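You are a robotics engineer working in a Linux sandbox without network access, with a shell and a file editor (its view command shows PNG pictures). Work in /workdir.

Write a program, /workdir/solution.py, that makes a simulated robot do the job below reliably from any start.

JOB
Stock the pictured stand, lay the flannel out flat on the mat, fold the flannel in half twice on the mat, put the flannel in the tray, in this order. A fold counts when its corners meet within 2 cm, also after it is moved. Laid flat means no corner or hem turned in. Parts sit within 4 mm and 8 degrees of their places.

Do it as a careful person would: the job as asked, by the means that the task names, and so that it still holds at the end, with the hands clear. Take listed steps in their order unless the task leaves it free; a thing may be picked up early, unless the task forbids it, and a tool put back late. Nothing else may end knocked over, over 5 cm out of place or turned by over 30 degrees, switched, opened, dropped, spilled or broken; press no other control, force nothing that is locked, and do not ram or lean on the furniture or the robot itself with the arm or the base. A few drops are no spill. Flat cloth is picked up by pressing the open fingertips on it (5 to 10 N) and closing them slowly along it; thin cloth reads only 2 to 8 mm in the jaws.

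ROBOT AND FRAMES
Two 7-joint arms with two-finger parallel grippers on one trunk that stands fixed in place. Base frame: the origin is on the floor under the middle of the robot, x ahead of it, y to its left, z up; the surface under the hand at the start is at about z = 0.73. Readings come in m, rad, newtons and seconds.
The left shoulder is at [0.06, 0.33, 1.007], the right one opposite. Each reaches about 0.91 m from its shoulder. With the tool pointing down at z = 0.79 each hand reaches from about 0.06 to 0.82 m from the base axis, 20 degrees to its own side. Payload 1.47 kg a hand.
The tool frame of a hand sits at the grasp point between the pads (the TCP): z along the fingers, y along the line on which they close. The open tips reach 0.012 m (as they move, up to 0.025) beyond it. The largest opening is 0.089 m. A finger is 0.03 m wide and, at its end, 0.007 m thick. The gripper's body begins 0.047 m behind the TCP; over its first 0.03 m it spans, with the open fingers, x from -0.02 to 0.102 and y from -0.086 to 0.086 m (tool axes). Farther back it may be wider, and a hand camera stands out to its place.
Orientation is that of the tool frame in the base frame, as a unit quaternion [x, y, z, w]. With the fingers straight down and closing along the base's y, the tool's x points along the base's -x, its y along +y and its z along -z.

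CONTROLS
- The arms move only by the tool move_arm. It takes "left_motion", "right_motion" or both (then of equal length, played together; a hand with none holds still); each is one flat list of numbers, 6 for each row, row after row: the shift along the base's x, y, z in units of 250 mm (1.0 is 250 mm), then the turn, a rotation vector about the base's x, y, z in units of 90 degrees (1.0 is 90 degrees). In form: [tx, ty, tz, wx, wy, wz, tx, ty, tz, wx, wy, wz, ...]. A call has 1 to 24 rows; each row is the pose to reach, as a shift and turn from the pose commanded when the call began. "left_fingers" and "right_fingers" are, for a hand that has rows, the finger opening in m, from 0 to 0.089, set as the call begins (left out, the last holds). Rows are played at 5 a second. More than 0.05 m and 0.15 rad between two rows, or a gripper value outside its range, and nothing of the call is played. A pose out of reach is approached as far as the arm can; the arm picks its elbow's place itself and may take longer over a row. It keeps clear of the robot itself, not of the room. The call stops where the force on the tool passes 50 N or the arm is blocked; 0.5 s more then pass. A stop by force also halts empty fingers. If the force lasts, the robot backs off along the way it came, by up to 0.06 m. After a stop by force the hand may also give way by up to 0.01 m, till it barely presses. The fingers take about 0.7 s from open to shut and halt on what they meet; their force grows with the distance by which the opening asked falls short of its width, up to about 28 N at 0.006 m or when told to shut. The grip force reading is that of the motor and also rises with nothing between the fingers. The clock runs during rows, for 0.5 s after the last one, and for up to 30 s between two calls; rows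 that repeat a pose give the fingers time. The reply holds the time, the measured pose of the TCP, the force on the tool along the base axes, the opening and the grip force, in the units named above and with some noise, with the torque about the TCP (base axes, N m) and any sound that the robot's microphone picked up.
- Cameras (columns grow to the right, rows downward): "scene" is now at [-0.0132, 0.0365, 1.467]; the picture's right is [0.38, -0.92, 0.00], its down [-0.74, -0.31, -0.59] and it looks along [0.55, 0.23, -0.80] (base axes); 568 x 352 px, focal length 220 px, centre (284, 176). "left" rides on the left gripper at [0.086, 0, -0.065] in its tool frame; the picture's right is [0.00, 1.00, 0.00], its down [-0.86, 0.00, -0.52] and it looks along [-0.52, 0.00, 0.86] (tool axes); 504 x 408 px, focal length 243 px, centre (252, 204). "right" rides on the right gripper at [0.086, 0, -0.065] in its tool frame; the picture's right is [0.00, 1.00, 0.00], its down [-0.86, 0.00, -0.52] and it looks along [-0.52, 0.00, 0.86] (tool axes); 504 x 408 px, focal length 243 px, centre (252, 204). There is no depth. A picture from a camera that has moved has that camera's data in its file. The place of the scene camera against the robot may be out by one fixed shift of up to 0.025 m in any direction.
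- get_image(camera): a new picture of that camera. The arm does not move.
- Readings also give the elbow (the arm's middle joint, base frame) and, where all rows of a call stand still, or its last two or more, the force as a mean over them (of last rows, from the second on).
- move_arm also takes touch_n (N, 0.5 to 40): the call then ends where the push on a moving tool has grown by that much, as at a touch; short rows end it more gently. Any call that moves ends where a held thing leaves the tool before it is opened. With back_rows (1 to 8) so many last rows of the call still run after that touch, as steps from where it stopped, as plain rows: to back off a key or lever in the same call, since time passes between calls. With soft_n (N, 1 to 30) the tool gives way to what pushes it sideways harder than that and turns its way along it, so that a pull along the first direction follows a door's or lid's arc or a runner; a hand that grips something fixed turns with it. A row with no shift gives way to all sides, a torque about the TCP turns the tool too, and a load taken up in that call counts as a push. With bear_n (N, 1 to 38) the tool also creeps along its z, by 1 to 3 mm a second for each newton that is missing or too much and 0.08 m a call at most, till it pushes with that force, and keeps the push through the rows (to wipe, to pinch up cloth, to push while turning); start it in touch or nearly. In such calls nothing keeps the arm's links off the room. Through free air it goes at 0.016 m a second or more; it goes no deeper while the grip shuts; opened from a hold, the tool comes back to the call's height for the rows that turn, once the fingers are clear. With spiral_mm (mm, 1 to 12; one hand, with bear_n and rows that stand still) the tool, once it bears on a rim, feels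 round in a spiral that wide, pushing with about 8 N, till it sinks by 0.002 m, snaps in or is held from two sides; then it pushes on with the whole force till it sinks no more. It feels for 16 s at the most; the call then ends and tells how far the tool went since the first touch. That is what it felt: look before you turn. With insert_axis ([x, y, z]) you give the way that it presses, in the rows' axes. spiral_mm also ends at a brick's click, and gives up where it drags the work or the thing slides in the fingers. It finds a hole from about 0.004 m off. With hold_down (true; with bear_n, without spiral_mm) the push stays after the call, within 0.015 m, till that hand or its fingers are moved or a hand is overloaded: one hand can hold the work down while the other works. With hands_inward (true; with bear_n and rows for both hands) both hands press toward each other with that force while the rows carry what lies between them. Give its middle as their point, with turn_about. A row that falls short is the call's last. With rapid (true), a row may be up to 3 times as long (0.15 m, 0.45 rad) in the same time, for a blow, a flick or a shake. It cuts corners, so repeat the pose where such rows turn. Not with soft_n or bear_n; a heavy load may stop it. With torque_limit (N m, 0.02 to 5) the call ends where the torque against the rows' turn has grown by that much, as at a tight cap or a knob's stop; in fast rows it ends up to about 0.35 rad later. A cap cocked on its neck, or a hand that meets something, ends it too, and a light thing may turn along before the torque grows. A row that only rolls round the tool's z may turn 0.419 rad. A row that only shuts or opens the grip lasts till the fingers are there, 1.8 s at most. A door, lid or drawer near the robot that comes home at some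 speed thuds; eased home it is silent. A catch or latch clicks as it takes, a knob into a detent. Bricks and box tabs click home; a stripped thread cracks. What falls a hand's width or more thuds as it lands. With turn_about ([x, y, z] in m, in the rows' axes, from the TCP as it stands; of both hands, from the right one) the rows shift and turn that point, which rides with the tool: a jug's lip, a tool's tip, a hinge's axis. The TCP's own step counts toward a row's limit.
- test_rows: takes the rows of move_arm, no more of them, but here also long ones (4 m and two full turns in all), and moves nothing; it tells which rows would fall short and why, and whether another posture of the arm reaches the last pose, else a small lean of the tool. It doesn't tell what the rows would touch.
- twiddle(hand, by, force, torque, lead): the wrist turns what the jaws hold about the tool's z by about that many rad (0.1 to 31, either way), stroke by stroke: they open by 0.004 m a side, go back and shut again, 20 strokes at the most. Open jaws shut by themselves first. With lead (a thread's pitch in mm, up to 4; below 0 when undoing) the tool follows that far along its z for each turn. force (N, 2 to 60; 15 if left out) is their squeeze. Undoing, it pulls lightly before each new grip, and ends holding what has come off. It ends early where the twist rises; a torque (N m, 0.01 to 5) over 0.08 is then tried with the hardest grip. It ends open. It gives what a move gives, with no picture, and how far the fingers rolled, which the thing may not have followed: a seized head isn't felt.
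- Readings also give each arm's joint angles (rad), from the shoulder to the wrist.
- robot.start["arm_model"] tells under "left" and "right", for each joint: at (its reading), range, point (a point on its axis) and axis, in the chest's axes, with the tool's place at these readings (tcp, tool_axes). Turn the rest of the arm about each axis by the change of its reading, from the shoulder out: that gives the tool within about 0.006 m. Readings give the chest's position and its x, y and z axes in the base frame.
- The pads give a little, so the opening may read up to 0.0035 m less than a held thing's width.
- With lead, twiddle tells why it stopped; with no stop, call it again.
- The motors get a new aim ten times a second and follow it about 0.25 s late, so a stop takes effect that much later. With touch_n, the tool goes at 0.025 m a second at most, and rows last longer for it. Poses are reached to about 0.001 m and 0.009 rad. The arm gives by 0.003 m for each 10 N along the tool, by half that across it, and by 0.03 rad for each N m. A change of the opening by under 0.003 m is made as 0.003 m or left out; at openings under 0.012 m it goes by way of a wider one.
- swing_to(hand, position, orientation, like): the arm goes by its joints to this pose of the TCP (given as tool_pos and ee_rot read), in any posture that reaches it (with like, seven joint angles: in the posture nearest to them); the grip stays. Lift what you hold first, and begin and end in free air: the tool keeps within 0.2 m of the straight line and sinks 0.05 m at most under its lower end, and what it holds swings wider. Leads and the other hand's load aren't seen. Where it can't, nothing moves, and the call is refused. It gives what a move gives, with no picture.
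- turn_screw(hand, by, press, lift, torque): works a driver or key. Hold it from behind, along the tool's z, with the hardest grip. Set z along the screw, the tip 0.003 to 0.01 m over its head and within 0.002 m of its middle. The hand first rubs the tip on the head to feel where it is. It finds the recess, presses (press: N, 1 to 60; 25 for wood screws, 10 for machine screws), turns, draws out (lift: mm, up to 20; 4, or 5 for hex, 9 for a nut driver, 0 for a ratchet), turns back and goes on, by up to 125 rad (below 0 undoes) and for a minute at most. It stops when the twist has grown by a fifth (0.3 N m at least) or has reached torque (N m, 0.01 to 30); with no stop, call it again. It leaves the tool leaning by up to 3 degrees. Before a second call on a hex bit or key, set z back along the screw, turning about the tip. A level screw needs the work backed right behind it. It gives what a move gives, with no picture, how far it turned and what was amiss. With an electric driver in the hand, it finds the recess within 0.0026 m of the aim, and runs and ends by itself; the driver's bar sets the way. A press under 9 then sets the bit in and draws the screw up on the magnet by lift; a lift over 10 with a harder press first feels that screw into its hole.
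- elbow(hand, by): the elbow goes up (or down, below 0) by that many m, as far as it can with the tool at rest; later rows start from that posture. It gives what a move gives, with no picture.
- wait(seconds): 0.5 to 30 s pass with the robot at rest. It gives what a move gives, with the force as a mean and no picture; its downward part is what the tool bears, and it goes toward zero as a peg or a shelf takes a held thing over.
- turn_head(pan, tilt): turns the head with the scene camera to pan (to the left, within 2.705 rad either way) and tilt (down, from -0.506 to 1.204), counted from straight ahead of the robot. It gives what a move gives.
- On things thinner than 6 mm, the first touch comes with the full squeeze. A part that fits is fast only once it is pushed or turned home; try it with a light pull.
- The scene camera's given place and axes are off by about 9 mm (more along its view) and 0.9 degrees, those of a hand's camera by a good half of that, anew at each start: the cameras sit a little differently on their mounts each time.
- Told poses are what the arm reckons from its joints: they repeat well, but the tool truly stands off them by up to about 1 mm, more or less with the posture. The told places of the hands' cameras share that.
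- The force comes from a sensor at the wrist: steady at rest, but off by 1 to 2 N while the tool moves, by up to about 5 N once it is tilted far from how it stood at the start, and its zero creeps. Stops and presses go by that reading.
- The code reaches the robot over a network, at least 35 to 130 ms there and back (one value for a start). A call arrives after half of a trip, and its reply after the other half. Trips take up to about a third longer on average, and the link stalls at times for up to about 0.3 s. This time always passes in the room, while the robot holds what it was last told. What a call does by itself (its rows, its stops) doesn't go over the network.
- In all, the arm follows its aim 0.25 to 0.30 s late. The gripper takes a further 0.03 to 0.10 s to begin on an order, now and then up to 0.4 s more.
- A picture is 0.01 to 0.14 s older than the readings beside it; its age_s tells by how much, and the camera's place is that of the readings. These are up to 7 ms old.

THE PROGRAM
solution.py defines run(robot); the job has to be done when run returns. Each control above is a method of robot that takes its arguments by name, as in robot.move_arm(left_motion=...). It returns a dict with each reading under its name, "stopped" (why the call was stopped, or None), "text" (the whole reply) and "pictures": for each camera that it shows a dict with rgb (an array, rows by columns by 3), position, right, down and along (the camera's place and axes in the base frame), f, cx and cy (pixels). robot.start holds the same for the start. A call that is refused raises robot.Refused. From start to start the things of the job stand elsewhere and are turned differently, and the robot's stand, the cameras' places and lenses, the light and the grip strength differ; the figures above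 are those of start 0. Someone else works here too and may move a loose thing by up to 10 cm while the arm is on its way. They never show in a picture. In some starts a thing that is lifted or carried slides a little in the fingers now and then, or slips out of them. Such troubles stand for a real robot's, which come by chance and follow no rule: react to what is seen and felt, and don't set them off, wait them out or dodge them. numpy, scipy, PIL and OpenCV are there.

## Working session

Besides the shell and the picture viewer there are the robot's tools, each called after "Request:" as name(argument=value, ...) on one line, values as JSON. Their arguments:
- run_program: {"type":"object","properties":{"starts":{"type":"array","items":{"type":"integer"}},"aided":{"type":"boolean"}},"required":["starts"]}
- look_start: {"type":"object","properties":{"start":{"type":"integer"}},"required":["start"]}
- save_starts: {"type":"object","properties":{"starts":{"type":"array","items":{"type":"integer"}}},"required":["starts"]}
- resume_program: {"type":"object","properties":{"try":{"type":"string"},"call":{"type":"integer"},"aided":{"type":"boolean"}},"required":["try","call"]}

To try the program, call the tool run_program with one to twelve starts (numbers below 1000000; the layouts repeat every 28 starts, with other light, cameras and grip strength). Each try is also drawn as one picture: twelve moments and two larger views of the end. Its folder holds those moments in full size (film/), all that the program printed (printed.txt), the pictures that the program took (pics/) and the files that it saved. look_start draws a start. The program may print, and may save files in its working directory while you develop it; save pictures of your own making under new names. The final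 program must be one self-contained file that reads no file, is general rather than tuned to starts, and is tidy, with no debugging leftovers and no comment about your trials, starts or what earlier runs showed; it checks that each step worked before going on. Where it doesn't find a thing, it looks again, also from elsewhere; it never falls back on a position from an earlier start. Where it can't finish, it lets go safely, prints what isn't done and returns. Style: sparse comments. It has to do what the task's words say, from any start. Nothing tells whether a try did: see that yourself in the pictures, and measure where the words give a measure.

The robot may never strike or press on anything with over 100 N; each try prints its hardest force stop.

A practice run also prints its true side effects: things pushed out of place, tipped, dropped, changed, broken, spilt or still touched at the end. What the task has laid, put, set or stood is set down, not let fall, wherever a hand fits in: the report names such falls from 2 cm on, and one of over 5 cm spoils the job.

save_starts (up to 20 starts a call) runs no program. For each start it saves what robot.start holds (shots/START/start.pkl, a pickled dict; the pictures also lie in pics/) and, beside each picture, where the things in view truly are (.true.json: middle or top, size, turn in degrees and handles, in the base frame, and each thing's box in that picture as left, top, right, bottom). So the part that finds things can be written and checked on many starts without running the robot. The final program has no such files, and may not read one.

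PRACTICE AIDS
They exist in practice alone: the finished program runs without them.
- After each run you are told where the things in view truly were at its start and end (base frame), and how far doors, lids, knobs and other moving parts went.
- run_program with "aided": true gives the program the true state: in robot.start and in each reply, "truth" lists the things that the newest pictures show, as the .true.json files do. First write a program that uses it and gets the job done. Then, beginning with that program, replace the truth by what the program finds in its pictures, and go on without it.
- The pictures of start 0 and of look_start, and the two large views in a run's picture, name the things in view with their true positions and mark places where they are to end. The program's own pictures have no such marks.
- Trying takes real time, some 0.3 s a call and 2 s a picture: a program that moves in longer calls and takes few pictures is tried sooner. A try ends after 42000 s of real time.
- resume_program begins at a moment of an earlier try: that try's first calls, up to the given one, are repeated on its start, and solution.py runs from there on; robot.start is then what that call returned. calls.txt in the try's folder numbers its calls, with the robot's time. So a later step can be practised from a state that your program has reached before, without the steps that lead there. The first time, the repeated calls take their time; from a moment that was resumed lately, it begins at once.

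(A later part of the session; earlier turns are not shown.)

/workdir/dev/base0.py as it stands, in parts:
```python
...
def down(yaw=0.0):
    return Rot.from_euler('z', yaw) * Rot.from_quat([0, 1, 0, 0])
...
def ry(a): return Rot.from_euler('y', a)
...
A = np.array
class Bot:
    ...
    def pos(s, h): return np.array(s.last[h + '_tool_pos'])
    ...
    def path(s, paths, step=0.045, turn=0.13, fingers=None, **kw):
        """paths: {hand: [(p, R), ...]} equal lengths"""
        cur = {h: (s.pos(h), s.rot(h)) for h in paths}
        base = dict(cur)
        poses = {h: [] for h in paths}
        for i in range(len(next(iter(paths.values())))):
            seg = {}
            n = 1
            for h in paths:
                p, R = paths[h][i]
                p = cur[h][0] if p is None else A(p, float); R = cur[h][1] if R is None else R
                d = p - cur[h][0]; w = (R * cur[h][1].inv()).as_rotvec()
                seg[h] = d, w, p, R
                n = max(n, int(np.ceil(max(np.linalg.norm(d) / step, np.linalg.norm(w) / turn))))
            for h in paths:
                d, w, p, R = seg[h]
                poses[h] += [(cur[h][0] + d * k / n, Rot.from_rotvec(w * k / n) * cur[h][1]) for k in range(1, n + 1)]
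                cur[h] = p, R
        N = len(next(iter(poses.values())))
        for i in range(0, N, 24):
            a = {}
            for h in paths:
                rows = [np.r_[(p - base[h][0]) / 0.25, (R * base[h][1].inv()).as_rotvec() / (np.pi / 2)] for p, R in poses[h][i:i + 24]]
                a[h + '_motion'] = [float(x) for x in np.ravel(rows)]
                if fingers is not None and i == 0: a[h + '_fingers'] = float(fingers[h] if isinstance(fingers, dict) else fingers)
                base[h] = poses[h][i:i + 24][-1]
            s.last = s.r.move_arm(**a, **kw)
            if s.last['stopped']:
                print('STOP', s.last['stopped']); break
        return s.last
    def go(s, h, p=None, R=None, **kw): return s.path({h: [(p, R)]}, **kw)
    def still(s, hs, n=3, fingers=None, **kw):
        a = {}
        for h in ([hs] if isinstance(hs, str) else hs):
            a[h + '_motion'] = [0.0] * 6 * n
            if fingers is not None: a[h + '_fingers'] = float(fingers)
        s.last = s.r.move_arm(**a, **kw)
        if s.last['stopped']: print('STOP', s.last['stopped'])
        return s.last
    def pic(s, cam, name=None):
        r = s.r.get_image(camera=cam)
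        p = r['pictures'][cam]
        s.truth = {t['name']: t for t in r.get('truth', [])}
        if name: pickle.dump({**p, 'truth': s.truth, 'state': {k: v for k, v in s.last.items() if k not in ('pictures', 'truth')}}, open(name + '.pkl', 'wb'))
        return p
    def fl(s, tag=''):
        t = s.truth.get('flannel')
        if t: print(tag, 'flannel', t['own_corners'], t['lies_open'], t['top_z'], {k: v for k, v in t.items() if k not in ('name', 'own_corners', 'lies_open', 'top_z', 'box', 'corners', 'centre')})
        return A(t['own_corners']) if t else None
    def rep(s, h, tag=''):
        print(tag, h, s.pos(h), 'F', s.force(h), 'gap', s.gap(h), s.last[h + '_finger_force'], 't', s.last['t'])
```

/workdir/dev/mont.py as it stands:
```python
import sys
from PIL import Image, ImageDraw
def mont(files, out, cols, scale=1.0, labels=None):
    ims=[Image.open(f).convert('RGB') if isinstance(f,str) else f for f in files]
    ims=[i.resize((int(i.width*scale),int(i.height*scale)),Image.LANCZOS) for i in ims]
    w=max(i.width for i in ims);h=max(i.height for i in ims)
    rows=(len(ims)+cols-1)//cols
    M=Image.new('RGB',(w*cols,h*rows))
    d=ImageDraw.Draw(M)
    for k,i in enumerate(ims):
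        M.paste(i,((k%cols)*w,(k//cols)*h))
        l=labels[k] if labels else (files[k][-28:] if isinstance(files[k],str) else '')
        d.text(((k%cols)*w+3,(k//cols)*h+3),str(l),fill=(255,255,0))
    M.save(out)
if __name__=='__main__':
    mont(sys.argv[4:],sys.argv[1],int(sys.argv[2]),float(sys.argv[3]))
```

Request:
run_program(starts=[2,3,17,20], aided=true)

```text
start 2: the program ran to its end; ended at 36 s after 23 calls; force stops 0; side effects: none; picture: runs/005_start2/film.png
truly, at the start (base frame, m): polishing stand middle [0.593, 0.573, 0.751], turned -136.0 degrees; wax tin middle [0.395, 0.549, 0.756], turned -3.0 degrees; buffing block middle [0.39, 0.421, 0.756], turned -62.0 degrees; rouge bar middle [0.267, 0.687, 0.741], turned 5.0 degrees; wax tin lid middle [0.273, 0.496, 0.745], turned 4.0 degrees; flannel middle [0.453, 0.226, 0.751], its own corners [[0.32, 0.219, 0.733], [0.379, 0.179, 0.731], [0.519, 0.161, 0.731], [0.471, 0.356, 0.731]], 28% lying open; mat top [0.45, 0.195, 0.73], turned -90.0 degrees; cloth tray top [0.437, -0.099, 0.734], turned -80.0 degrees; tray middle [0.437, -0.099, 0.741], turned -80.0 degrees
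truly, at the end (base frame, m): polishing stand middle [0.593, 0.573, 0.751], turned -136.0 degrees; wax tin middle [0.395, 0.549, 0.756], turned -3.0 degrees; buffing block middle [0.39, 0.421, 0.756], turned -62.0 degrees; rouge bar middle [0.267, 0.687, 0.741], turned 5.0 degrees; wax tin lid middle [0.273, 0.496, 0.745], turned 4.0 degrees; flannel middle [0.499, 0.207, 0.744], its own corners [[0.516, 0.052, 0.731], [0.451, 0.087, 0.731], [0.494, 0.346, 0.731], [0.557, 0.365, 0.731]], 25% lying open; mat top [0.45, 0.195, 0.73], turned -90.0 degrees; cloth tray top [0.437, -0.099, 0.734], turned -80.0 degrees; polishing board middle [0.428, 0.541, 0.735], turned -89.0 degrees; leaflet middle [0.753, 0.239, 0.863], turned -93.0 degrees; tray middle [0.437, -0.099, 0.741], turned -80.0 degrees
 flannel [[0.32, 0.219, 0.733], [0.379, 0.179, 0.731], [0.519, 0.161, 0.731], [0.471, 0.356, 0.731]] 0.28 0.804 {}
pressed right [0.338  0.2202 0.7538] F [0.  0.1 0. ] gap 0.0501 0.0 t 6.2
shut right [0.3383 0.221  0.7551] F [ 0.1 -0.1  6.4] gap 0.002 21.7 t 8.9
 flannel [[0.313, 0.105, 0.778], [0.373, 0.174, 0.731], [0.519, 0.159, 0.731], [0.425, 0.361, 0.732]] 0.33 0.821 {}
pressed left [0.4267 0.3432 0.7548] F [0.2 0.5 0.8] gap 0.0501 0.5 t 16.9
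shut left [0.4275 0.3435 0.7564] F [0.3 0.2 6.1] gap 0.0025 19.7 t 19.3
 left [0.4507 0.3392 1.0896] F [-0.2 -0.2 -0.8] gap 0.0025 19.3 t 22.7
 right [0.4509 0.0994 1.0904] F [-0.1  0.1 -0.5] gap 0.002 21.6 t 22.7
 flannel [[0.443, 0.084, 1.073], [0.432, 0.151, 0.808], [0.481, 0.361, 0.767], [0.433, 0.346, 1.056]] 0.15 1.114 {}
 left [0.45   0.3498 1.0905] F [ 0.6 -0.1 -0.5] gap 0.0025 19.1 t 24.5
 right [0.4495 0.091  1.0898] F [ 0.3  0.2 -0.5] gap 0.002 22.6 t 24.5
 left [0.4509 0.3546 1.0904] F [ 0.4 -0.8 -0.8] gap 0.0025 19.3 t 25.5
 right [0.4498 0.0845 1.0901] F [ 0.1  0.5 -0.1] gap 0.002 21.7 t 25.5
 left [0.4499 0.359  1.09  ] F [ 0.5 -2.8 -0.2] gap 0.0025 19.2 t 26.4
 right [0.4501 0.0807 1.0897] F [ 0.   3.  -0.9] gap 0.002 22.1 t 26.4
 flannel [[0.443, 0.065, 1.073], [0.43, 0.081, 0.809], [0.467, 0.36, 0.765], [0.432, 0.364, 1.056]] 0.1 1.11 {}
 left [0.5032 0.3581 1.0893] F [-0.3 -2.6 -0.1] gap 0.0025 18.9 t 28.8
 right [0.4885 0.0811 1.0887] F [ 0.3  2.1 -0.5] gap 0.002 21.8 t 28.8
 flannel [[0.516, 0.052, 0.731], [0.451, 0.087, 0.731], [0.494, 0.346, 0.731], [0.557, 0.365, 0.731]] 0.25 0.778 {}
real 198.88685989379883

start 3: the program ran to its end; ended at 36 s after 23 calls; force stops 0; side effects: none; picture: runs/005_start3/film.png
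truly, at the start (base frame, m): polishing stand middle [0.586, 0.549, 0.751], turned 43.0 degrees; wax tin middle [0.429, 0.472, 0.756], turned -113.0 degrees; buffing block middle [0.282, 0.49, 0.759], turned 106.0 degrees; rouge bar middle [0.247, 0.432, 0.757], turned 57.0 degrees; wax tin lid middle [0.31, 0.637, 0.745], turned 153.0 degrees; flannel middle [0.465, 0.219, 0.754], its own corners [[0.339, 0.211, 0.735], [0.4, 0.179, 0.731], [0.556, 0.175, 0.731], [0.456, 0.347, 0.731]], 21% lying open; mat top [0.45, 0.195, 0.73], turned -90.0 degrees; cloth tray top [0.372, -0.139, 0.734], turned -96.0 degrees; leaflet middle [0.692, 0.118, 0.863], turned -97.0 degrees; tray middle [0.372, -0.139, 0.741], turned -96.0 degrees
truly, at the end (base frame, m): polishing stand middle [0.586, 0.549, 0.751], turned 43.0 degrees; wax tin middle [0.429, 0.472, 0.756], turned -113.0 degrees; buffing block middle [0.282, 0.49, 0.759], turned 106.0 degrees; rouge bar middle [0.247, 0.432, 0.757], turned 57.0 degrees; wax tin lid middle [0.31, 0.637, 0.745], turned 153.0 degrees; flannel middle [0.515, 0.251, 0.74], its own corners [[0.466, 0.076, 0.74], [0.444, 0.153, 0.731], [0.471, 0.423, 0.731], [0.492, 0.401, 0.732]], 33% lying open; mat top [0.45, 0.195, 0.73], turned -90.0 degrees; cloth tray top [0.372, -0.139, 0.734], turned -96.0 degrees; polishing board middle [0.442, 0.546, 0.735], turned -87.0 degrees; leaflet middle [0.692, 0.118, 0.863], turned -97.0 degrees
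 flannel [[0.339, 0.211, 0.735], [0.4, 0.179, 0.731], [0.556, 0.175, 0.731], [0.456, 0.347, 0.731]] 0.21 0.822 {}
pressed right [0.3573 0.2126 0.7542] F [-0.1  0.   0. ] gap 0.05 0.1 t 6.5
shut right [0.3575 0.213  0.7547] F [-0.1 -1.7  5.1] gap 0.0024 22.2 t 8.9
 flannel [[0.316, 0.098, 0.783], [0.394, 0.138, 0.731], [0.548, 0.182, 0.731], [0.479, 0.346, 0.733]] 0.25 0.814 {}
pressed left [0.4749 0.3278 0.7544] F [0.1 0.2 0.2] gap 0.05 0.0 t 17.3
shut left [0.4755 0.328  0.7559] F [-0.4  0.8  5.2] gap 0.0076 21.9 t 19.5
 left [0.4509 0.3403 1.09  ] F [ 0.3  0.3 -0.3] gap 0.0024 22.2 t 23.3
 right [0.45   0.1    1.0889] F [-0.2  0.   0.1] gap 0.0024 21.9 t 23.3
 flannel [[0.444, 0.084, 1.075], [0.423, 0.133, 0.811], [0.406, 0.37, 0.913], [0.446, 0.354, 1.061]] 0.17 1.105 {}
 left [0.4499 0.3493 1.0899] F [ 0.   0.1 -0.2] gap 0.0024 22.0 t 24.2
 right [0.4487 0.0902 1.0905] F [-0.2  0.2  0. ] gap 0.0024 21.9 t 24.2
 left [0.4498 0.3561 1.0907] F [ 0.2 -0.1 -0.2] gap 0.0024 22.0 t 25.2
 right [0.4517 0.0852 1.0894] F [ 0.1  0.1 -0.1] gap 0.0024 21.9 t 25.2
 left [0.45   0.3597 1.0895] F [ 0.3  0.1 -0.3] gap 0.0024 22.3 t 26.1
 right [0.449  0.0798 1.0902] F [ 0.   0.1 -0.2] gap 0.0024 21.5 t 26.1
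 flannel [[0.443, 0.064, 1.078], [0.43, 0.132, 0.813], [0.407, 0.391, 0.912], [0.445, 0.373, 1.06]] 0.15 1.104 {}
 left [0.5035 0.3582 1.0894] F [0.3 0.3 0. ] gap 0.0024 21.9 t 29.1
 right [0.4869 0.0805 1.0908] F [ 0.   0.2 -0.1] gap 0.0024 21.8 t 29.1
 flannel [[0.466, 0.076, 0.74], [0.444, 0.153, 0.731], [0.471, 0.423, 0.731], [0.492, 0.401, 0.732]] 0.33 0.767 {}
real 200.6056318283081

start 17: the program ran to its end; ended at 35 s after 23 calls; force stops 0; side effects: none; picture: runs/005_start17/film.png
truly, at the start (base frame, m): polishing stand middle [0.578, 0.48, 0.751], turned 118.0 degrees; wax tin middle [0.455, 0.588, 0.756], turned -112.0 degrees; buffing block middle [0.334, 0.428, 0.759], turned -85.0 degrees; rouge bar middle [0.355, 0.522, 0.767], turned -83.0 degrees; wax tin lid middle [0.419, 0.426, 0.745], turned 175.0 degrees; flannel middle [0.489, 0.2, 0.75], its own corners [[0.367, 0.249, 0.736], [0.402, 0.192, 0.731], [0.538, 0.102, 0.731], [0.577, 0.315, 0.731]], 30% lying open; mat top [0.45, 0.195, 0.73], turned -90.0 degrees; cloth tray top [0.413, -0.128, 0.734], turned -98.0 degrees; polishing board middle [0.432, 0.526, 0.735], turned -94.0 degrees; tray middle [0.413, -0.128, 0.741], turned -98.0 degrees; leaflet middle [0.76, 0.108, 0.863], turned -81.0 degrees
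truly, at the end (base frame, m): polishing stand middle [0.578, 0.48, 0.751], turned 118.0 degrees; wax tin middle [0.455, 0.588, 0.756], turned -112.0 degrees; buffing block middle [0.334, 0.428, 0.759], turned -85.0 degrees; rouge bar middle [0.355, 0.522, 0.767], turned -83.0 degrees; wax tin lid middle [0.419, 0.426, 0.745], turned 175.0 degrees; flannel middle [0.483, 0.217, 0.743], its own corners [[0.528, 0.122, 0.757], [0.423, 0.082, 0.731], [0.441, 0.332, 0.731], [0.437, 0.389, 0.731]], 26% lying open; mat top [0.45, 0.195, 0.73], turned -90.0 degrees; cloth tray top [0.413, -0.128, 0.734], turned -98.0 degrees; polishing board middle [0.432, 0.526, 0.735], turned -94.0 degrees; leaflet middle [0.76, 0.108, 0.863], turned -81.0 degrees
 flannel [[0.367, 0.249, 0.736], [0.402, 0.192, 0.731], [0.538, 0.102, 0.731], [0.577, 0.315, 0.731]] 0.3 0.802 {}
pressed right [0.3834 0.2418 0.753 ] F [0.1 0.1 0.1] gap 0.0501 0.1 t 6.0
shut right [0.3841 0.2422 0.7545] F [-1.2 -2.1  5.7] gap 0.002 24.0 t 8.4
 flannel [[0.316, 0.081, 0.785], [0.395, 0.174, 0.731], [0.545, 0.099, 0.731], [0.488, 0.318, 0.731]] 0.33 0.819 {}
pressed left [0.4843 0.3005 0.7549] F [-0.6  0.5  2.6] gap 0.0501 0.6 t 17.0
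shut left [0.4856 0.3008 0.7566] F [ 0.8 -0.2  4.9] gap 0.0028 4.1 t 19.8
 left [0.4496 0.3401 1.0899] F [-0.2  0.1 -0.9] gap 0.0025 2.9 t 24.0
 right [0.4505 0.0997 1.091 ] F [-0.4  0.2 -0.5] gap 0.002 24.0 t 24.0
 flannel [[0.445, 0.085, 1.08], [0.373, 0.16, 0.827], [0.451, 0.34, 0.758], [0.447, 0.308, 1.048]] 0.14 1.114 {}
 left [0.4507 0.3499 1.0898] F [-0.3 -0.2 -0.5] gap 0.0025 2.9 t 25.0
 right [0.4487 0.0906 1.0896] F [-0.1 -0.1 -0.1] gap 0.002 23.8 t 25.0
 left [0.4498 0.3556 1.0895] F [-0.2 -0.1 -0.6] gap 0.0025 2.6 t 25.8
 right [0.4506 0.085  1.0899] F [-0.2  0.2 -0.3] gap 0.002 23.9 t 25.8
 left [0.4493 0.3598 1.0907] F [ 0.  -0.1 -0.7] gap 0.0025 2.8 t 26.7
 right [0.45   0.0799 1.0897] F [ 0.1  0.1 -0.1] gap 0.002 24.3 t 26.7
 flannel [[0.444, 0.065, 1.078], [0.369, 0.118, 0.824], [0.43, 0.34, 0.76], [0.446, 0.327, 1.05]] 0.11 1.112 {}
 left [0.5037 0.3582 1.0899] F [-0.6 -0.3 -0.4] gap 0.0025 2.9 t 28.5
 right [0.4867 0.0807 1.0899] F [-0.4 -0.3 -0.8] gap 0.002 24.2 t 28.5
 flannel [[0.528, 0.122, 0.757], [0.423, 0.082, 0.731], [0.441, 0.332, 0.731], [0.437, 0.389, 0.731]] 0.26 0.781 {}
real 180.51369071006775

start 20: the program ran to its end; ended at 34 s after 23 calls; force stops 0; side effects: none; picture: runs/005_start20/film.png
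truly, at the start (base frame, m): polishing stand middle [0.584, 0.56, 0.751], turned -155.0 degrees; wax tin middle [0.371, 0.535, 0.756], turned -71.0 degrees; buffing block middle [0.244, 0.544, 0.755], turned -102.0 degrees; rouge bar middle [0.439, 0.496, 0.767], turned -153.0 degrees; wax tin lid middle [0.321, 0.637, 0.745], turned -55.0 degrees; flannel middle [0.498, 0.24, 0.753], its own corners [[0.38, 0.257, 0.75], [0.433, 0.208, 0.731], [0.575, 0.163, 0.731], [0.505, 0.356, 0.733]], 19% lying open; mat top [0.45, 0.195, 0.73], turned -90.0 degrees; cloth tray top [0.433, -0.137, 0.734], turned -88.0 degrees; tray middle [0.433, -0.137, 0.741], turned -88.0 degrees; polishing board middle [0.426, 0.554, 0.735], turned -92.0 degrees
truly, at the end (base frame, m): polishing stand middle [0.584, 0.56, 0.751], turned -155.0 degrees; wax tin middle [0.371, 0.535, 0.756], turned -71.0 degrees; buffing block middle [0.244, 0.544, 0.755], turned -102.0 degrees; rouge bar middle [0.439, 0.496, 0.767], turned -153.0 degrees; wax tin lid middle [0.321, 0.637, 0.745], turned -55.0 degrees; flannel middle [0.512, 0.267, 0.743], its own corners [[0.526, 0.114, 0.753], [0.552, 0.179, 0.733], [0.579, 0.234, 0.731], [0.526, 0.311, 0.768]], 27% lying open; mat top [0.45, 0.195, 0.73], turned -90.0 degrees; cloth tray top [0.433, -0.137, 0.734], turned -88.0 degrees; polishing board middle [0.426, 0.554, 0.735], turned -92.0 degrees
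 flannel [[0.38, 0.257, 0.75], [0.433, 0.208, 0.731], [0.575, 0.163, 0.731], [0.505, 0.356, 0.733]] 0.19 0.799 {}
pressed right [0.3976 0.2541 0.754 ] F [-0.5 -0.5  1.9] gap 0.0499 0.3 t 6.0
shut right [0.3978 0.2542 0.7558] F [-1.1 -2.4  6.2] gap 0.0019 26.5 t 8.6
 flannel [[0.315, 0.12, 0.791], [0.421, 0.145, 0.731], [0.544, 0.211, 0.731], [0.342, 0.266, 0.731]] 0.19 0.817 {}
pressed left [0.3551 0.2549 0.7549] F [ 0.2  0.  -0.1] gap 0.0499 0.1 t 16.5
shut left [0.3556 0.2551 0.7551] F [-2.8  0.8  7.5] gap 0.0089 26.9 t 18.7
 left [0.4494 0.3396 1.0906] F [ 0.3 -0.3  0.1] gap 0.0024 26.2 t 22.5
 right [0.4499 0.0999 1.0909] F [0.2 0.  0. ] gap 0.0019 27.5 t 22.5
 flannel [[0.443, 0.085, 1.085], [0.454, 0.157, 0.802], [0.575, 0.275, 0.88], [0.442, 0.358, 1.069]] 0.14 1.111 {}
 left [0.4499 0.3498 1.0894] F [ 0.3 -0.6 -0.3] gap 0.0024 27.0 t 23.4
 right [0.4495 0.0906 1.0889] F [ 0.1  0.1 -0.2] gap 0.0019 27.1 t 23.4
 left [0.4506 0.3548 1.0907] F [ 0.2 -1.2  0. ] gap 0.0024 27.1 t 24.1
 right [0.4502 0.0852 1.0909] F [ 0.3  0.7 -0.5] gap 0.0019 26.7 t 24.1
 left [0.4499 0.36   1.0896] F [ 0.3 -0.6 -0.6] gap 0.0024 26.9 t 24.9
 right [0.4505 0.0794 1.0893] F [-0.3 -0.1 -0.2] gap 0.0019 27.0 t 24.9
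 flannel [[0.445, 0.065, 1.085], [0.504, 0.148, 0.802], [0.477, 0.217, 0.88], [0.443, 0.378, 1.067]] 0.13 1.107 {}
 left [0.5033 0.3584 1.09  ] F [ 0.3 -0.5 -0.3] gap 0.0024 26.8 t 26.8
 right [0.487  0.0807 1.0891] F [ 0.1  0.2 -0.2] gap 0.0019 27.6 t 26.8
 flannel [[0.526, 0.114, 0.753], [0.552, 0.179, 0.733], [0.579, 0.234, 0.731], [0.526, 0.311, 0.768]] 0.27 0.772 {}
real 158.9865653514862
```

```bash
cd /workdir; ls runs
```

```text
003_start3
004_start3
005_start17
005_start2
005_start20
005_start3
```

```bash
cd /workdir; python3 dev/mont.py view/a.png 4 0.9 $(for s in 2 3 17 20; do ls runs/005_start$s/pics/*.png | tail -n 4; done)
```

```text
(no output)
```

View /workdir/view/a.png

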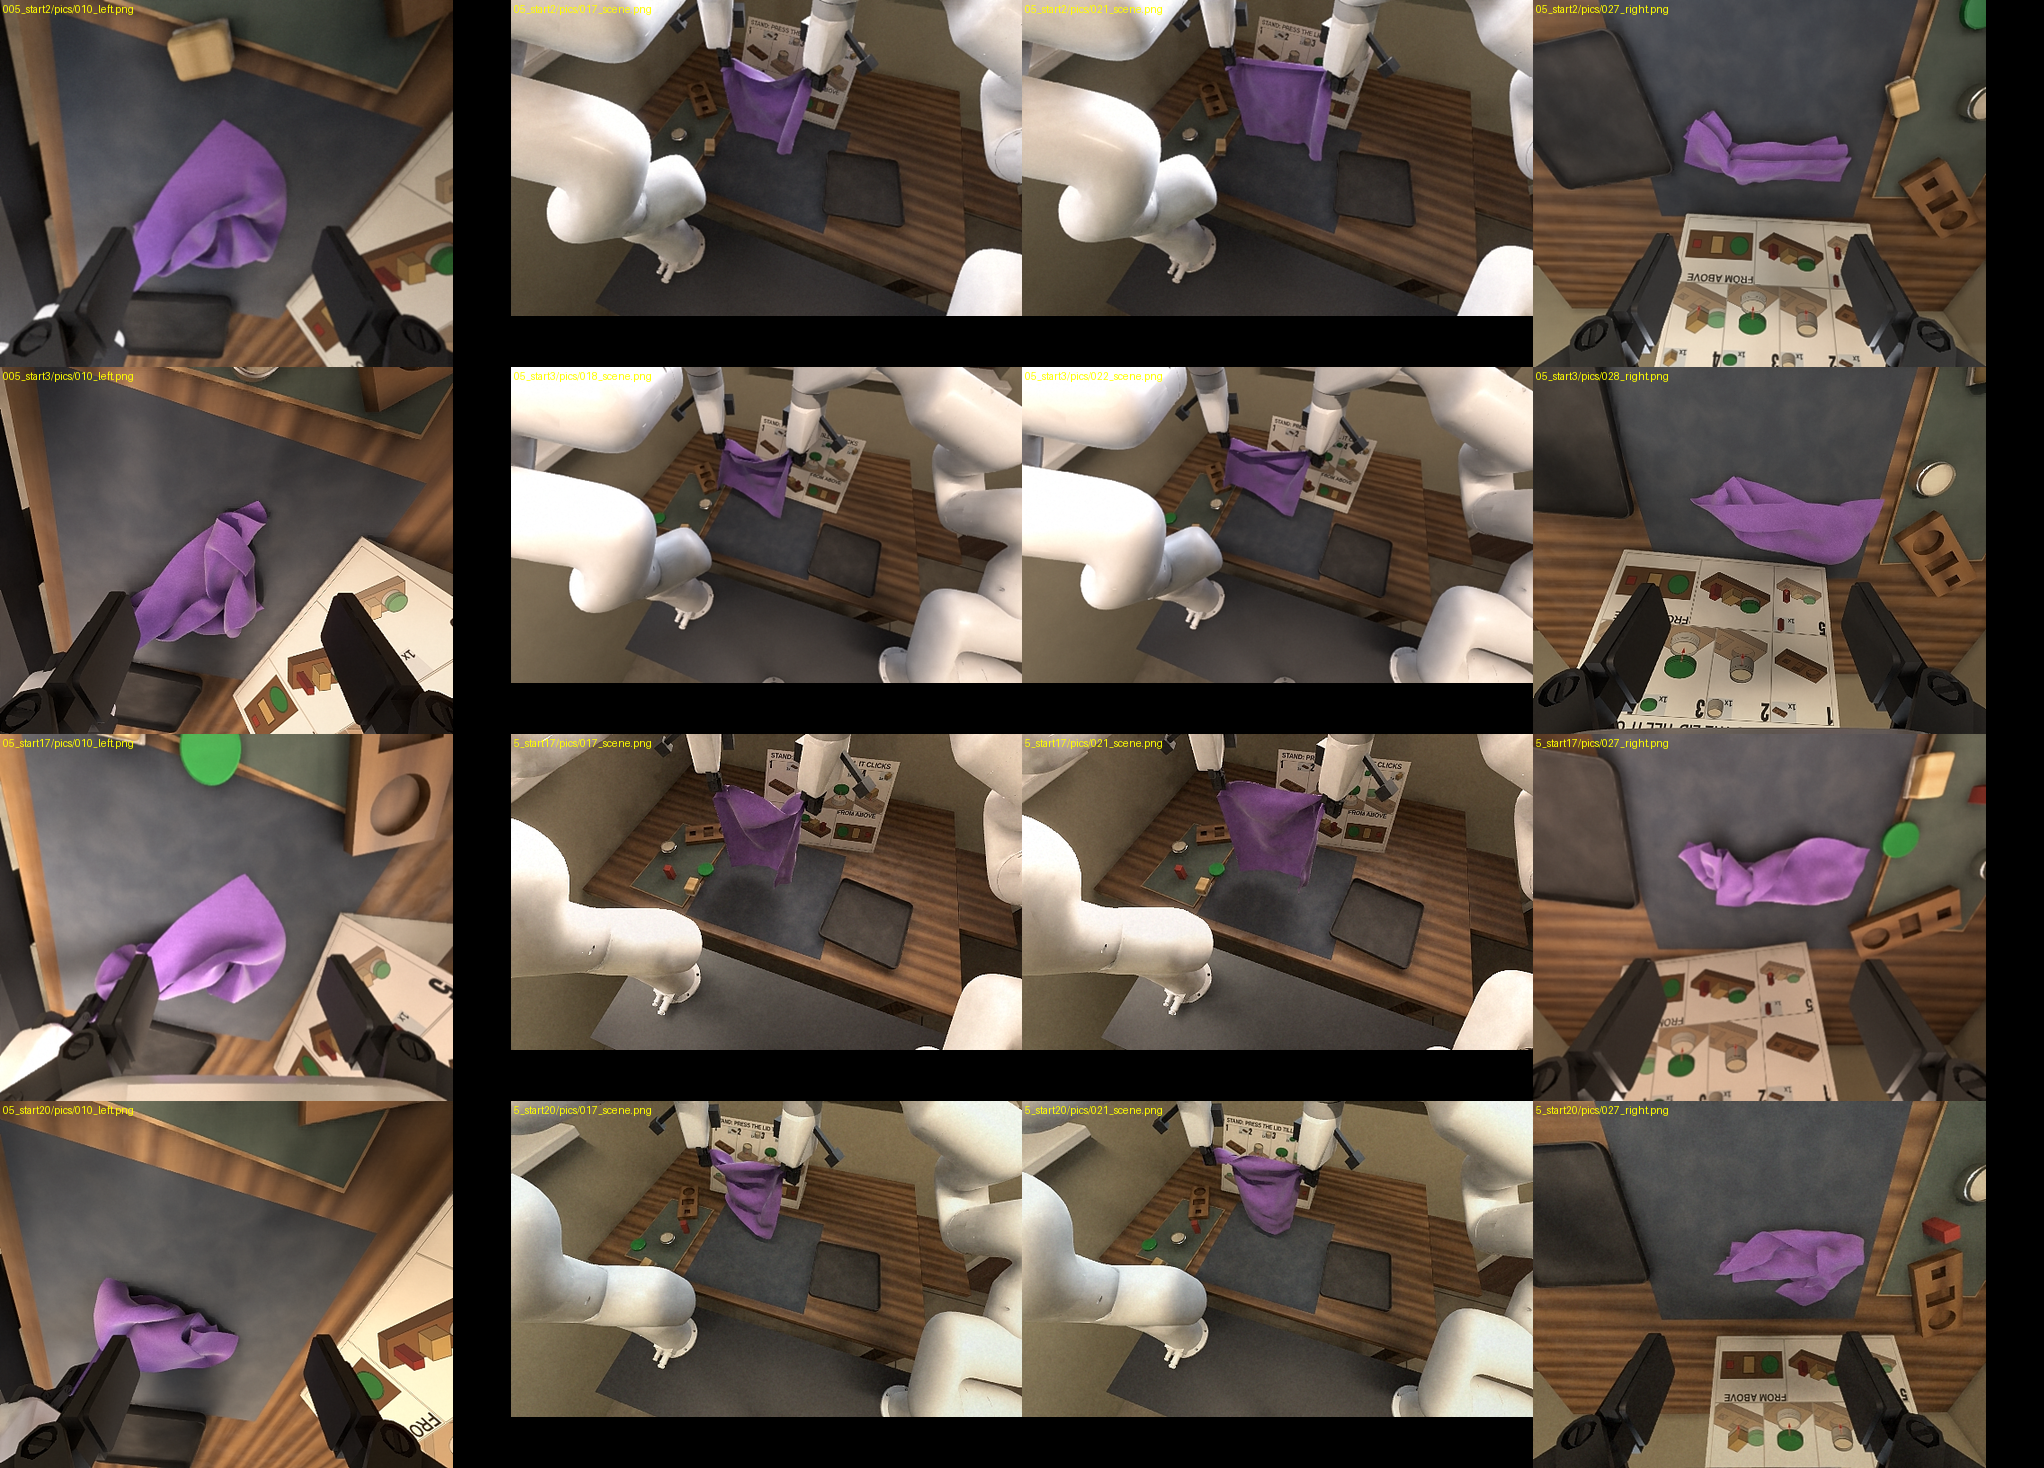

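```bash
cd /workdir; cat >> dev/base0.py <<'E'
import builtins, os
_log = open('log.txt', 'w')
def print(*a):
    builtins.print(*a, file=_log); _log.flush()
E
python3 - <<'E'
s=open('/workdir/dev/base0.py').read()
s=s.replace("""            if s.last['stopped']:
                print('STOP', s.last['stopped']); break""","""            extra = [l for l in s.last['text'].split('\\n') if not l.startswith(('left', 'right', 't:', 'chest', 'head'))]
            if extra: print('TEXT', extra)
            if s.last['stopped']:
                print('STOP', s.last['stopped']); break""")
open('/workdir/dev/base0.py','w').write(s)
E
cat > dev/exp_cloth.py <<'E'

def yaw_out(d):
    return np.arctan2(-d[1], -d[0])
def unit(v): return v / np.linalg.norm(v)
def tip(p, R): return (A(p) - R.apply([0, 0, 0.024]), R)

def pinch(b, hs, pts, yaws, op=0.04, n=6):
    b.path({h: [([p[0], p[1], 0.80], down(y)), ([p[0], p[1], 0.757], down(y))] for h, p, y in zip(hs, pts, yaws)}, fingers=op)
    b.still(hs, 3, bear_n=n)
    b.still(hs, 4, fingers=0.0, bear_n=n)
    for h in hs: b.rep(h, 'shut')
def look(b, tag):
    b.path({'left': [([0.30, 0.52, 0.95], down(-0.3))], 'right': [([0.42, 0.15, 1.0], down())]}, fingers=0.089)
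    b.pic('right'); return b.fl(tag)

def run(robot):
    b = Bot(robot)
    t0 = time.time()
    builtins.print(os.getcwd(), os.path.exists('/workdir/dev'))
    f = robot.start['pictures']['left']['f']; var = int(round(f * 10)) % 4
    print('variant', var)
    b.pic('right'); C = b.fl(); cen = A(b.truth['flannel']['centre'])
    b.go('left', [0.33, 0.55, 0.95], down(-0.8))
    d = unit((C[0] - cen)[:2])
    pinch(b, ['right'], [C[0][:2] - 0.018 * d], [yaw_out(d)], 0.05)
    b.path({'right': [(b.pos('right') + [0, 0, 0.03], None), ([0.33, cen[1] - 0.11, 0.80], down(0.6))], 'left': [(None, None), ([cen[0] - 0.02, cen[1] + 0.12, 0.92], down(-1.3))]})
    b.pic('left'); C = b.fl(); cen = A(b.truth['flannel']['centre'])
    d = unit(unit((C[3] - cen)[:2]) + unit(C[3] - C[0])[:2] * 0.3)
    pinch(b, ['left'], [C[3][:2] - 0.018 * d], [yaw_out(d)], 0.05)
    b.go('left', b.pos('left') + [0, 0, 0.04])
    y = 0.22
    def both(x, z, w, a, t=0): return {'left': tip([x, y + w / 2, z], ry(-t) * down(-a)), 'right': tip([x, y - w / 2, z], ry(-t) * down(a))}
    def path(L, **k):
        P = [both(*l) for l in L]
        return b.path({h: [p[h] for p in P] for h in P[0]}, **k)
    path([(0.45, 1.07, 0.24, 1.2, 0.3), (0.48, 1.07, 0.27, 1.2, 0.5)]); b.rep('left'); b.rep('right')
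    b.pic('scene'); b.fl()
    w = 0.27
    path([(0.58, 1.07, w, 1.2, 0.6)], step=0.02)
    path([(0.57, 1.04, w, 1.2, 0.6), (0.51, 1.0, w, 1.1, 0.5), (0.40, 0.89, w, 1.0, 0.3), (0.30, 0.785, w, 0.9, 0.1), (0.265, 0.74, w, 0.8, 0)], step=0.025)
    b.rep('left'); b.rep('right')
    b.pic('scene'); b.fl()
    b.still(['left', 'right'], 2, fingers=0.04)
    path([(0.26, 0.83, 0.28, 0.8)])
    C = look(b, 'laid')
    # fold 1: near corners to far corners
    cen = C.mean(0)
    L, Rr, Lf, Rf = C[3], C[0], C[2], C[1]
    if var % 2 == 0:
        offs = A([0.013, 0.013]); yw = 0.785; op = 0.035
    else:
        offs = A([0.008, 0.015]); yw = 1.57; op = 0.045
    pl = L[:2] + offs * [1, -1]; pr = Rr[:2] + offs
    pinch(b, ['left', 'right'], [pl, pr], [-yw, yw], op)
    ql = Lf[:2] + offs * [-1, -1]; qr = Rf[:2] + offs * [-1, 1]
    P = {'left': [], 'right': []}
    for s in np.linspace(0, 1, 9)[1:]:
        z = 0.735 + 0.10 * np.sin(np.pi * s) + 0.005 * s
        u = (1 - np.cos(np.pi * s)) / 2
        ye = yw + (1.57 - yw) * s
        P['left'].append(tip([*(pl + (ql - pl) * u), z], down(-ye)))
        P['right'].append(tip([*(pr + (qr - pr) * u), z], down(ye)))
    b.path(P, step=0.022)
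    b.rep('left'); b.rep('right')
    b.pic('scene'); b.fl()
    b.still(['left', 'right'], 2, fingers=0.03)
    b.path({h: [(b.pos(h) + [0, 0, 0.08], None)] for h in P})
    C = look(b, 'fold1')
    # fold 2: left end to right end
    e = (C[2] + C[3])[:2] / 2 - [0.07, 0]; g = (C[0] + C[1])[:2] / 2 - [0.07, 0]
    b.go('right', [0.35, -0.15, 0.95])
    off = 0.008 if var < 2 else 0.03
    p = e - [0, off]; q = g + [0, off]
    pinch(b, ['left'], [p], [0], 0.05, 8)
    P = []
    for s in np.linspace(0, 1, 9)[1:]:
        z = 0.735 + 0.11 * np.sin(np.pi * s) + 0.01 * s
        u = (1 - np.cos(np.pi * s)) / 2
        P.append(tip([*(p + (q - p) * u), z], down(0)))
    b.path({'left': P[:4]}, step=0.022)
    b.pic('scene'); b.fl()
    b.path({'left': P[4:]}, step=0.022)
    b.still(['left'], 2, fingers=0.04)
    b.go('left', b.pos('left') + [0, 0, 0.08])
    b.go('left', [0.33, 0.45, 0.95])
    C = look(b, 'fold2')
    print('real', time.time() - t0)
E
cat dev/base0.py dev/exp_cloth.py > solution.py
```

```text
(no output)
```

Request:
run_program(starts=[2,30,58,86,114,142], aided=true)

```text
start 2: the program ran to its end; ended at 84 s after 41 calls; force stops 0; side effects: none; picture: runs/006_start2/film.png
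truly, at the start (base frame, m): polishing stand middle [0.593, 0.573, 0.751], turned -136.0 degrees; wax tin middle [0.395, 0.549, 0.756], turned -3.0 degrees; buffing block middle [0.39, 0.421, 0.756], turned -62.0 degrees; rouge bar middle [0.267, 0.687, 0.741], turned 5.0 degrees; wax tin lid middle [0.273, 0.496, 0.745], turned 4.0 degrees; flannel middle [0.453, 0.226, 0.751], its own corners [[0.32, 0.219, 0.733], [0.379, 0.179, 0.731], [0.519, 0.161, 0.731], [0.471, 0.356, 0.731]], 28% lying open; mat top [0.45, 0.195, 0.73], turned -90.0 degrees; cloth tray top [0.437, -0.099, 0.734], turned -80.0 degrees; tray middle [0.437, -0.099, 0.741], turned -80.0 degrees
truly, at the end (base frame, m): polishing stand middle [0.593, 0.573, 0.751], turned -136.0 degrees; wax tin middle [0.395, 0.549, 0.756], turned -3.0 degrees; buffing block middle [0.39, 0.421, 0.756], turned -62.0 degrees; flannel middle [0.407, 0.153, 0.742], its own corners [[0.371, 0.083, 0.731], [0.489, 0.134, 0.731], [0.434, 0.052, 0.753], [0.398, 0.089, 0.741]], 26% lying open; mat top [0.45, 0.195, 0.73], turned -90.0 degrees; cloth tray top [0.437, -0.099, 0.734], turned -80.0 degrees; polishing board middle [0.428, 0.541, 0.735], turned -89.0 degrees; tray middle [0.437, -0.099, 0.741], turned -80.0 degrees; leaflet middle [0.753, 0.239, 0.863], turned -93.0 degrees
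/workdir/runs/006_start2 True

start 30: the program ran to its end; ended at 80 s after 41 calls; force stops 0; side effects: none; picture: runs/006_start30/film.png
truly, at the start (base frame, m): polishing stand middle [0.592, 0.573, 0.751], turned -136.0 degrees; wax tin middle [0.395, 0.549, 0.756], turned -3.0 degrees; buffing block middle [0.389, 0.421, 0.756], turned -62.0 degrees; rouge bar middle [0.267, 0.687, 0.741], turned 6.0 degrees; wax tin lid middle [0.273, 0.497, 0.745], turned 4.0 degrees; flannel middle [0.453, 0.226, 0.751], its own corners [[0.32, 0.219, 0.733], [0.379, 0.179, 0.731], [0.519, 0.161, 0.731], [0.471, 0.356, 0.731]], 28% lying open; mat top [0.45, 0.195, 0.73], turned -90.0 degrees; cloth tray top [0.437, -0.099, 0.734], turned -80.0 degrees; tray middle [0.437, -0.099, 0.741], turned -80.0 degrees; polishing board middle [0.428, 0.541, 0.735], turned -89.0 degrees
truly, at the end (base frame, m): polishing stand middle [0.592, 0.573, 0.751], turned -136.0 degrees; buffing block middle [0.389, 0.421, 0.756], turned -62.0 degrees; flannel middle [0.395, 0.168, 0.746], its own corners [[0.393, 0.111, 0.746], [0.461, 0.141, 0.731], [0.412, 0.091, 0.775], [0.396, 0.092, 0.746]], 25% lying open; cloth tray top [0.437, -0.099, 0.734], turned -80.0 degrees; polishing board middle [0.428, 0.541, 0.735], turned -89.0 degrees; tray middle [0.437, -0.099, 0.741], turned -80.0 degrees; leaflet middle [0.753, 0.24, 0.863], turned -93.0 degrees
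/workdir/runs/006_start30 True

start 58: the program ran to its end; ended at 69 s after 41 calls; force stops 0; side effects: none; picture: runs/006_start58/film.png
truly, at the start (base frame, m): polishing stand middle [0.593, 0.573, 0.751], turned -136.0 degrees; wax tin middle [0.395, 0.549, 0.756], turned -3.0 degrees; buffing block middle [0.39, 0.421, 0.756], turned -62.0 degrees; rouge bar middle [0.267, 0.687, 0.741], turned 5.0 degrees; wax tin lid middle [0.273, 0.496, 0.745], turned 4.0 degrees; flannel middle [0.453, 0.226, 0.751], its own corners [[0.32, 0.219, 0.733], [0.379, 0.179, 0.731], [0.519, 0.161, 0.731], [0.471, 0.356, 0.731]], 28% lying open; mat top [0.45, 0.195, 0.73], turned -90.0 degrees; cloth tray top [0.437, -0.099, 0.734], turned -80.0 degrees; tray middle [0.437, -0.099, 0.741], turned -80.0 degrees
truly, at the end (base frame, m): polishing stand middle [0.593, 0.573, 0.751], turned -136.0 degrees; buffing block middle [0.39, 0.421, 0.756], turned -62.0 degrees; flannel middle [0.388, 0.197, 0.747], its own corners [[0.318, 0.185, 0.733], [0.454, 0.161, 0.731], [0.355, 0.181, 0.806], [0.353, 0.159, 0.747]], 23% lying open; mat top [0.45, 0.195, 0.73], turned -90.0 degrees; cloth tray top [0.437, -0.099, 0.734], turned -80.0 degrees; polishing board middle [0.428, 0.541, 0.735], turned -89.0 degrees; tray middle [0.437, -0.099, 0.741], turned -80.0 degrees; leaflet middle [0.753, 0.239, 0.863], turned -93.0 degrees
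/workdir/runs/006_start58 True

start 86: the program ran to its end; ended at 79 s after 41 calls; force stops 0; side effects: none; picture: runs/006_start86/film.png
truly, at the start (base frame, m): polishing stand middle [0.593, 0.573, 0.751], turned -136.0 degrees; wax tin middle [0.395, 0.549, 0.756], turned -3.0 degrees; buffing block middle [0.39, 0.421, 0.756], turned -62.0 degrees; rouge bar middle [0.267, 0.687, 0.741], turned 5.0 degrees; wax tin lid middle [0.273, 0.496, 0.745], turned 4.0 degrees; flannel middle [0.453, 0.226, 0.751], its own corners [[0.32, 0.219, 0.733], [0.379, 0.179, 0.731], [0.519, 0.161, 0.731], [0.471, 0.356, 0.731]], 28% lying open; mat top [0.45, 0.195, 0.73], turned -90.0 degrees; cloth tray top [0.437, -0.099, 0.734], turned -80.0 degrees; tray middle [0.437, -0.099, 0.741], turned -80.0 degrees; polishing board middle [0.428, 0.541, 0.735], turned -89.0 degrees; leaflet middle [0.753, 0.239, 0.863], turned -93.0 degrees
truly, at the end (base frame, m): polishing stand middle [0.593, 0.573, 0.751], turned -136.0 degrees; wax tin middle [0.395, 0.549, 0.756], turned -3.0 degrees; buffing block middle [0.39, 0.421, 0.756], turned -62.0 degrees; flannel middle [0.392, 0.167, 0.741], its own corners [[0.375, 0.079, 0.731], [0.45, 0.105, 0.731], [0.447, 0.309, 0.731], [0.267, 0.088, 0.75]], 39% lying open; mat top [0.45, 0.195, 0.73], turned -90.0 degrees; cloth tray top [0.437, -0.099, 0.734], turned -80.0 degrees; polishing board middle [0.428, 0.541, 0.735], turned -89.0 degrees; tray middle [0.437, -0.099, 0.741], turned -80.0 degrees; leaflet middle [0.753, 0.239, 0.863], turned -93.0 degrees
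/workdir/runs/006_start86 True

start 114: the program ran to its end; ended at 75 s after 41 calls; force stops 0; side effects: none; picture: runs/006_start114/film.png
truly, at the start (base frame, m): polishing stand middle [0.593, 0.573, 0.751], turned -136.0 degrees; wax tin middle [0.395, 0.549, 0.756], turned -3.0 degrees; buffing block middle [0.39, 0.421, 0.756], turned -62.0 degrees; rouge bar middle [0.267, 0.687, 0.741], turned 5.0 degrees; wax tin lid middle [0.273, 0.496, 0.745], turned 4.0 degrees; flannel middle [0.453, 0.226, 0.751], its own corners [[0.32, 0.219, 0.733], [0.379, 0.179, 0.731], [0.519, 0.161, 0.731], [0.471, 0.356, 0.731]], 28% lying open; mat top [0.45, 0.195, 0.73], turned -90.0 degrees; cloth tray top [0.437, -0.099, 0.734], turned -80.0 degrees; polishing board middle [0.428, 0.541, 0.735], turned -89.0 degrees; tray middle [0.437, -0.099, 0.741], turned -80.0 degrees
truly, at the end (base frame, m): polishing stand middle [0.593, 0.573, 0.751], turned -136.0 degrees; wax tin middle [0.395, 0.549, 0.756], turned -3.0 degrees; buffing block middle [0.39, 0.421, 0.756], turned -62.0 degrees; flannel middle [0.412, 0.166, 0.743], its own corners [[0.415, 0.087, 0.747], [0.46, 0.112, 0.731], [0.367, 0.311, 0.731], [0.374, 0.123, 0.767]], 28% lying open; mat top [0.45, 0.195, 0.73], turned -90.0 degrees; cloth tray top [0.437, -0.099, 0.734], turned -80.0 degrees; polishing board middle [0.428, 0.541, 0.735], turned -89.0 degrees; tray middle [0.437, -0.099, 0.741], turned -80.0 degrees; leaflet middle [0.753, 0.239, 0.863], turned -93.0 degrees
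/workdir/runs/006_start114 True

start 142: the program ran to its end; ended at 84 s after 41 calls; force stops 0; side effects: none; picture: runs/006_start142/film.png
truly, at the start (base frame, m): polishing stand middle [0.593, 0.573, 0.751], turned -136.0 degrees; wax tin middle [0.395, 0.549, 0.756], turned -3.0 degrees; buffing block middle [0.39, 0.421, 0.756], turned -62.0 degrees; rouge bar middle [0.267, 0.687, 0.741], turned 5.0 degrees; wax tin lid middle [0.273, 0.496, 0.745], turned 4.0 degrees; flannel middle [0.453, 0.226, 0.751], its own corners [[0.32, 0.219, 0.733], [0.379, 0.179, 0.731], [0.519, 0.161, 0.731], [0.471, 0.356, 0.731]], 28% lying open; mat top [0.45, 0.195, 0.73], turned -90.0 degrees; cloth tray top [0.437, -0.099, 0.734], turned -80.0 degrees; tray middle [0.437, -0.099, 0.741], turned -80.0 degrees; leaflet middle [0.753, 0.239, 0.863], turned -93.0 degrees
truly, at the end (base frame, m): polishing stand middle [0.593, 0.573, 0.751], turned -136.0 degrees; buffing block middle [0.39, 0.421, 0.756], turned -62.0 degrees; flannel middle [0.394, 0.151, 0.747], its own corners [[0.393, 0.043, 0.732], [0.459, 0.104, 0.731], [0.37, 0.269, 0.738], [0.394, 0.089, 0.762]], 23% lying open; cloth tray top [0.437, -0.099, 0.734], turned -80.0 degrees; polishing board middle [0.428, 0.541, 0.735], turned -89.0 degrees; tray middle [0.437, -0.099, 0.741], turned -80.0 degrees; leaflet middle [0.753, 0.239, 0.863], turned -93.0 degrees
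/workdir/runs/006_start142 True
```

```bash
cd /workdir; ls runs runs/006_start2; grep -H -E "variant|laid|fold|real|TEXT|STOP" runs/006*/log.txt | cut -c1-220
```

```text
runs:
003_start3
004_start3
005_start17
005_start2
005_start20
005_start3
006_start114
006_start142
006_start2
006_start30
006_start58
006_start86

runs/006_start2:
calls.txt
film
film.png
log.txt
pics
printed.txt
solution.py
runs/006_start114/log.txt:variant 1
runs/006_start114/log.txt:laid flannel [[0.272, 0.064, 0.731], [0.445, 0.093, 0.731], [0.568, 0.369, 0.731], [0.265, 0.343, 0.731]] 0.8 0.769 {}
runs/006_start114/log.txt:fold1 flannel [[0.394, 0.095, 0.75], [0.449, 0.097, 0.731], [0.599, 0.369, 0.731], [0.505, 0.379, 0.743]] 0.43 0.767 {}
runs/006_start114/log.txt:fold2 flannel [[0.415, 0.087, 0.747], [0.46, 0.112, 0.731], [0.367, 0.311, 0.731], [0.374, 0.123, 0.767]] 0.28 0.774 {}
runs/006_start114/log.txt:real 540.3442852497101
runs/006_start142/log.txt:variant 1
runs/006_start142/log.txt:laid flannel [[0.235, 0.116, 0.731], [0.455, 0.099, 0.731], [0.569, 0.369, 0.731], [0.237, 0.358, 0.733]] 0.75 0.774 {}
runs/006_start142/log.txt:fold1 flannel [[0.38, 0.065, 0.733], [0.452, 0.098, 0.731], [0.554, 0.372, 0.731], [0.493, 0.312, 0.733]] 0.42 0.769 {}
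runs/006_start142/log.txt:fold2 flannel [[0.393, 0.043, 0.732], [0.459, 0.104, 0.731], [0.37, 0.269, 0.738], [0.394, 0.089, 0.762]] 0.23 0.781 {}
runs/006_start142/log.txt:real 577.8946306705475
runs/006_start2/log.txt:variant 1
runs/006_start2/log.txt:laid flannel [[0.254, 0.061, 0.731], [0.475, 0.089, 0.731], [0.565, 0.377, 0.731], [0.257, 0.35, 0.731]] 0.82 0.767 {}
runs/006_start2/log.txt:fold1 flannel [[0.367, 0.105, 0.761], [0.481, 0.099, 0.731], [0.538, 0.404, 0.731], [0.489, 0.374, 0.734]] 0.42 0.775 {}
runs/006_start2/log.txt:fold2 flannel [[0.371, 0.083, 0.731], [0.489, 0.134, 0.731], [0.434, 0.052, 0.753], [0.398, 0.089, 0.741]] 0.26 0.764 {}
runs/006_start2/log.txt:real 551.6482949256897
runs/006_start30/log.txt:variant 1
runs/006_start30/log.txt:laid flannel [[0.267, 0.073, 0.731], [0.441, 0.104, 0.731], [0.564, 0.366, 0.731], [0.245, 0.34, 0.731]] 0.81 0.768 {}
runs/006_start30/log.txt:fold1 flannel [[0.378, 0.14, 0.759], [0.443, 0.108, 0.731], [0.563, 0.381, 0.731], [0.527, 0.377, 0.736]] 0.4 0.785 {}
runs/006_start30/log.txt:fold2 flannel [[0.393, 0.111, 0.746], [0.461, 0.141, 0.731], [0.412, 0.091, 0.775], [0.396, 0.092, 0.746]] 0.25 0.785 {}
runs/006_start30/log.txt:real 516.7149405479431
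runs/006_start58/log.txt:variant 1
runs/006_start58/log.txt:laid flannel [[0.268, 0.068, 0.731], [0.44, 0.117, 0.731], [0.563, 0.36, 0.731], [0.23, 0.359, 0.733]] 0.78 0.77 {}
runs/006_start58/log.txt:fold1 flannel [[0.358, 0.213, 0.776], [0.44, 0.119, 0.731], [0.547, 0.376, 0.731], [0.49, 0.369, 0.734]] 0.39 0.779 {}
runs/006_start58/log.txt:fold2 flannel [[0.318, 0.185, 0.733], [0.454, 0.161, 0.731], [0.355, 0.181, 0.806], [0.353, 0.159, 0.747]] 0.23 0.806 {}
runs/006_start58/log.txt:real 482.9170651435852
runs/006_start86/log.txt:variant 1
runs/006_start86/log.txt:laid flannel [[0.243, 0.078, 0.731], [0.45, 0.105, 0.731], [0.557, 0.37, 0.731], [0.225, 0.363, 0.732]] 0.78 0.771 {}
runs/006_start86/log.txt:fold1 flannel [[0.385, 0.105, 0.733], [0.45, 0.105, 0.731], [0.554, 0.368, 0.731], [0.231, 0.3, 0.732]] 0.65 0.801 {}
runs/006_start86/log.txt:fold2 flannel [[0.375, 0.079, 0.731], [0.45, 0.105, 0.731], [0.447, 0.309, 0.731], [0.267, 0.088, 0.75]] 0.39 0.774 {}
runs/006_start86/log.txt:real 547.4947853088379
```

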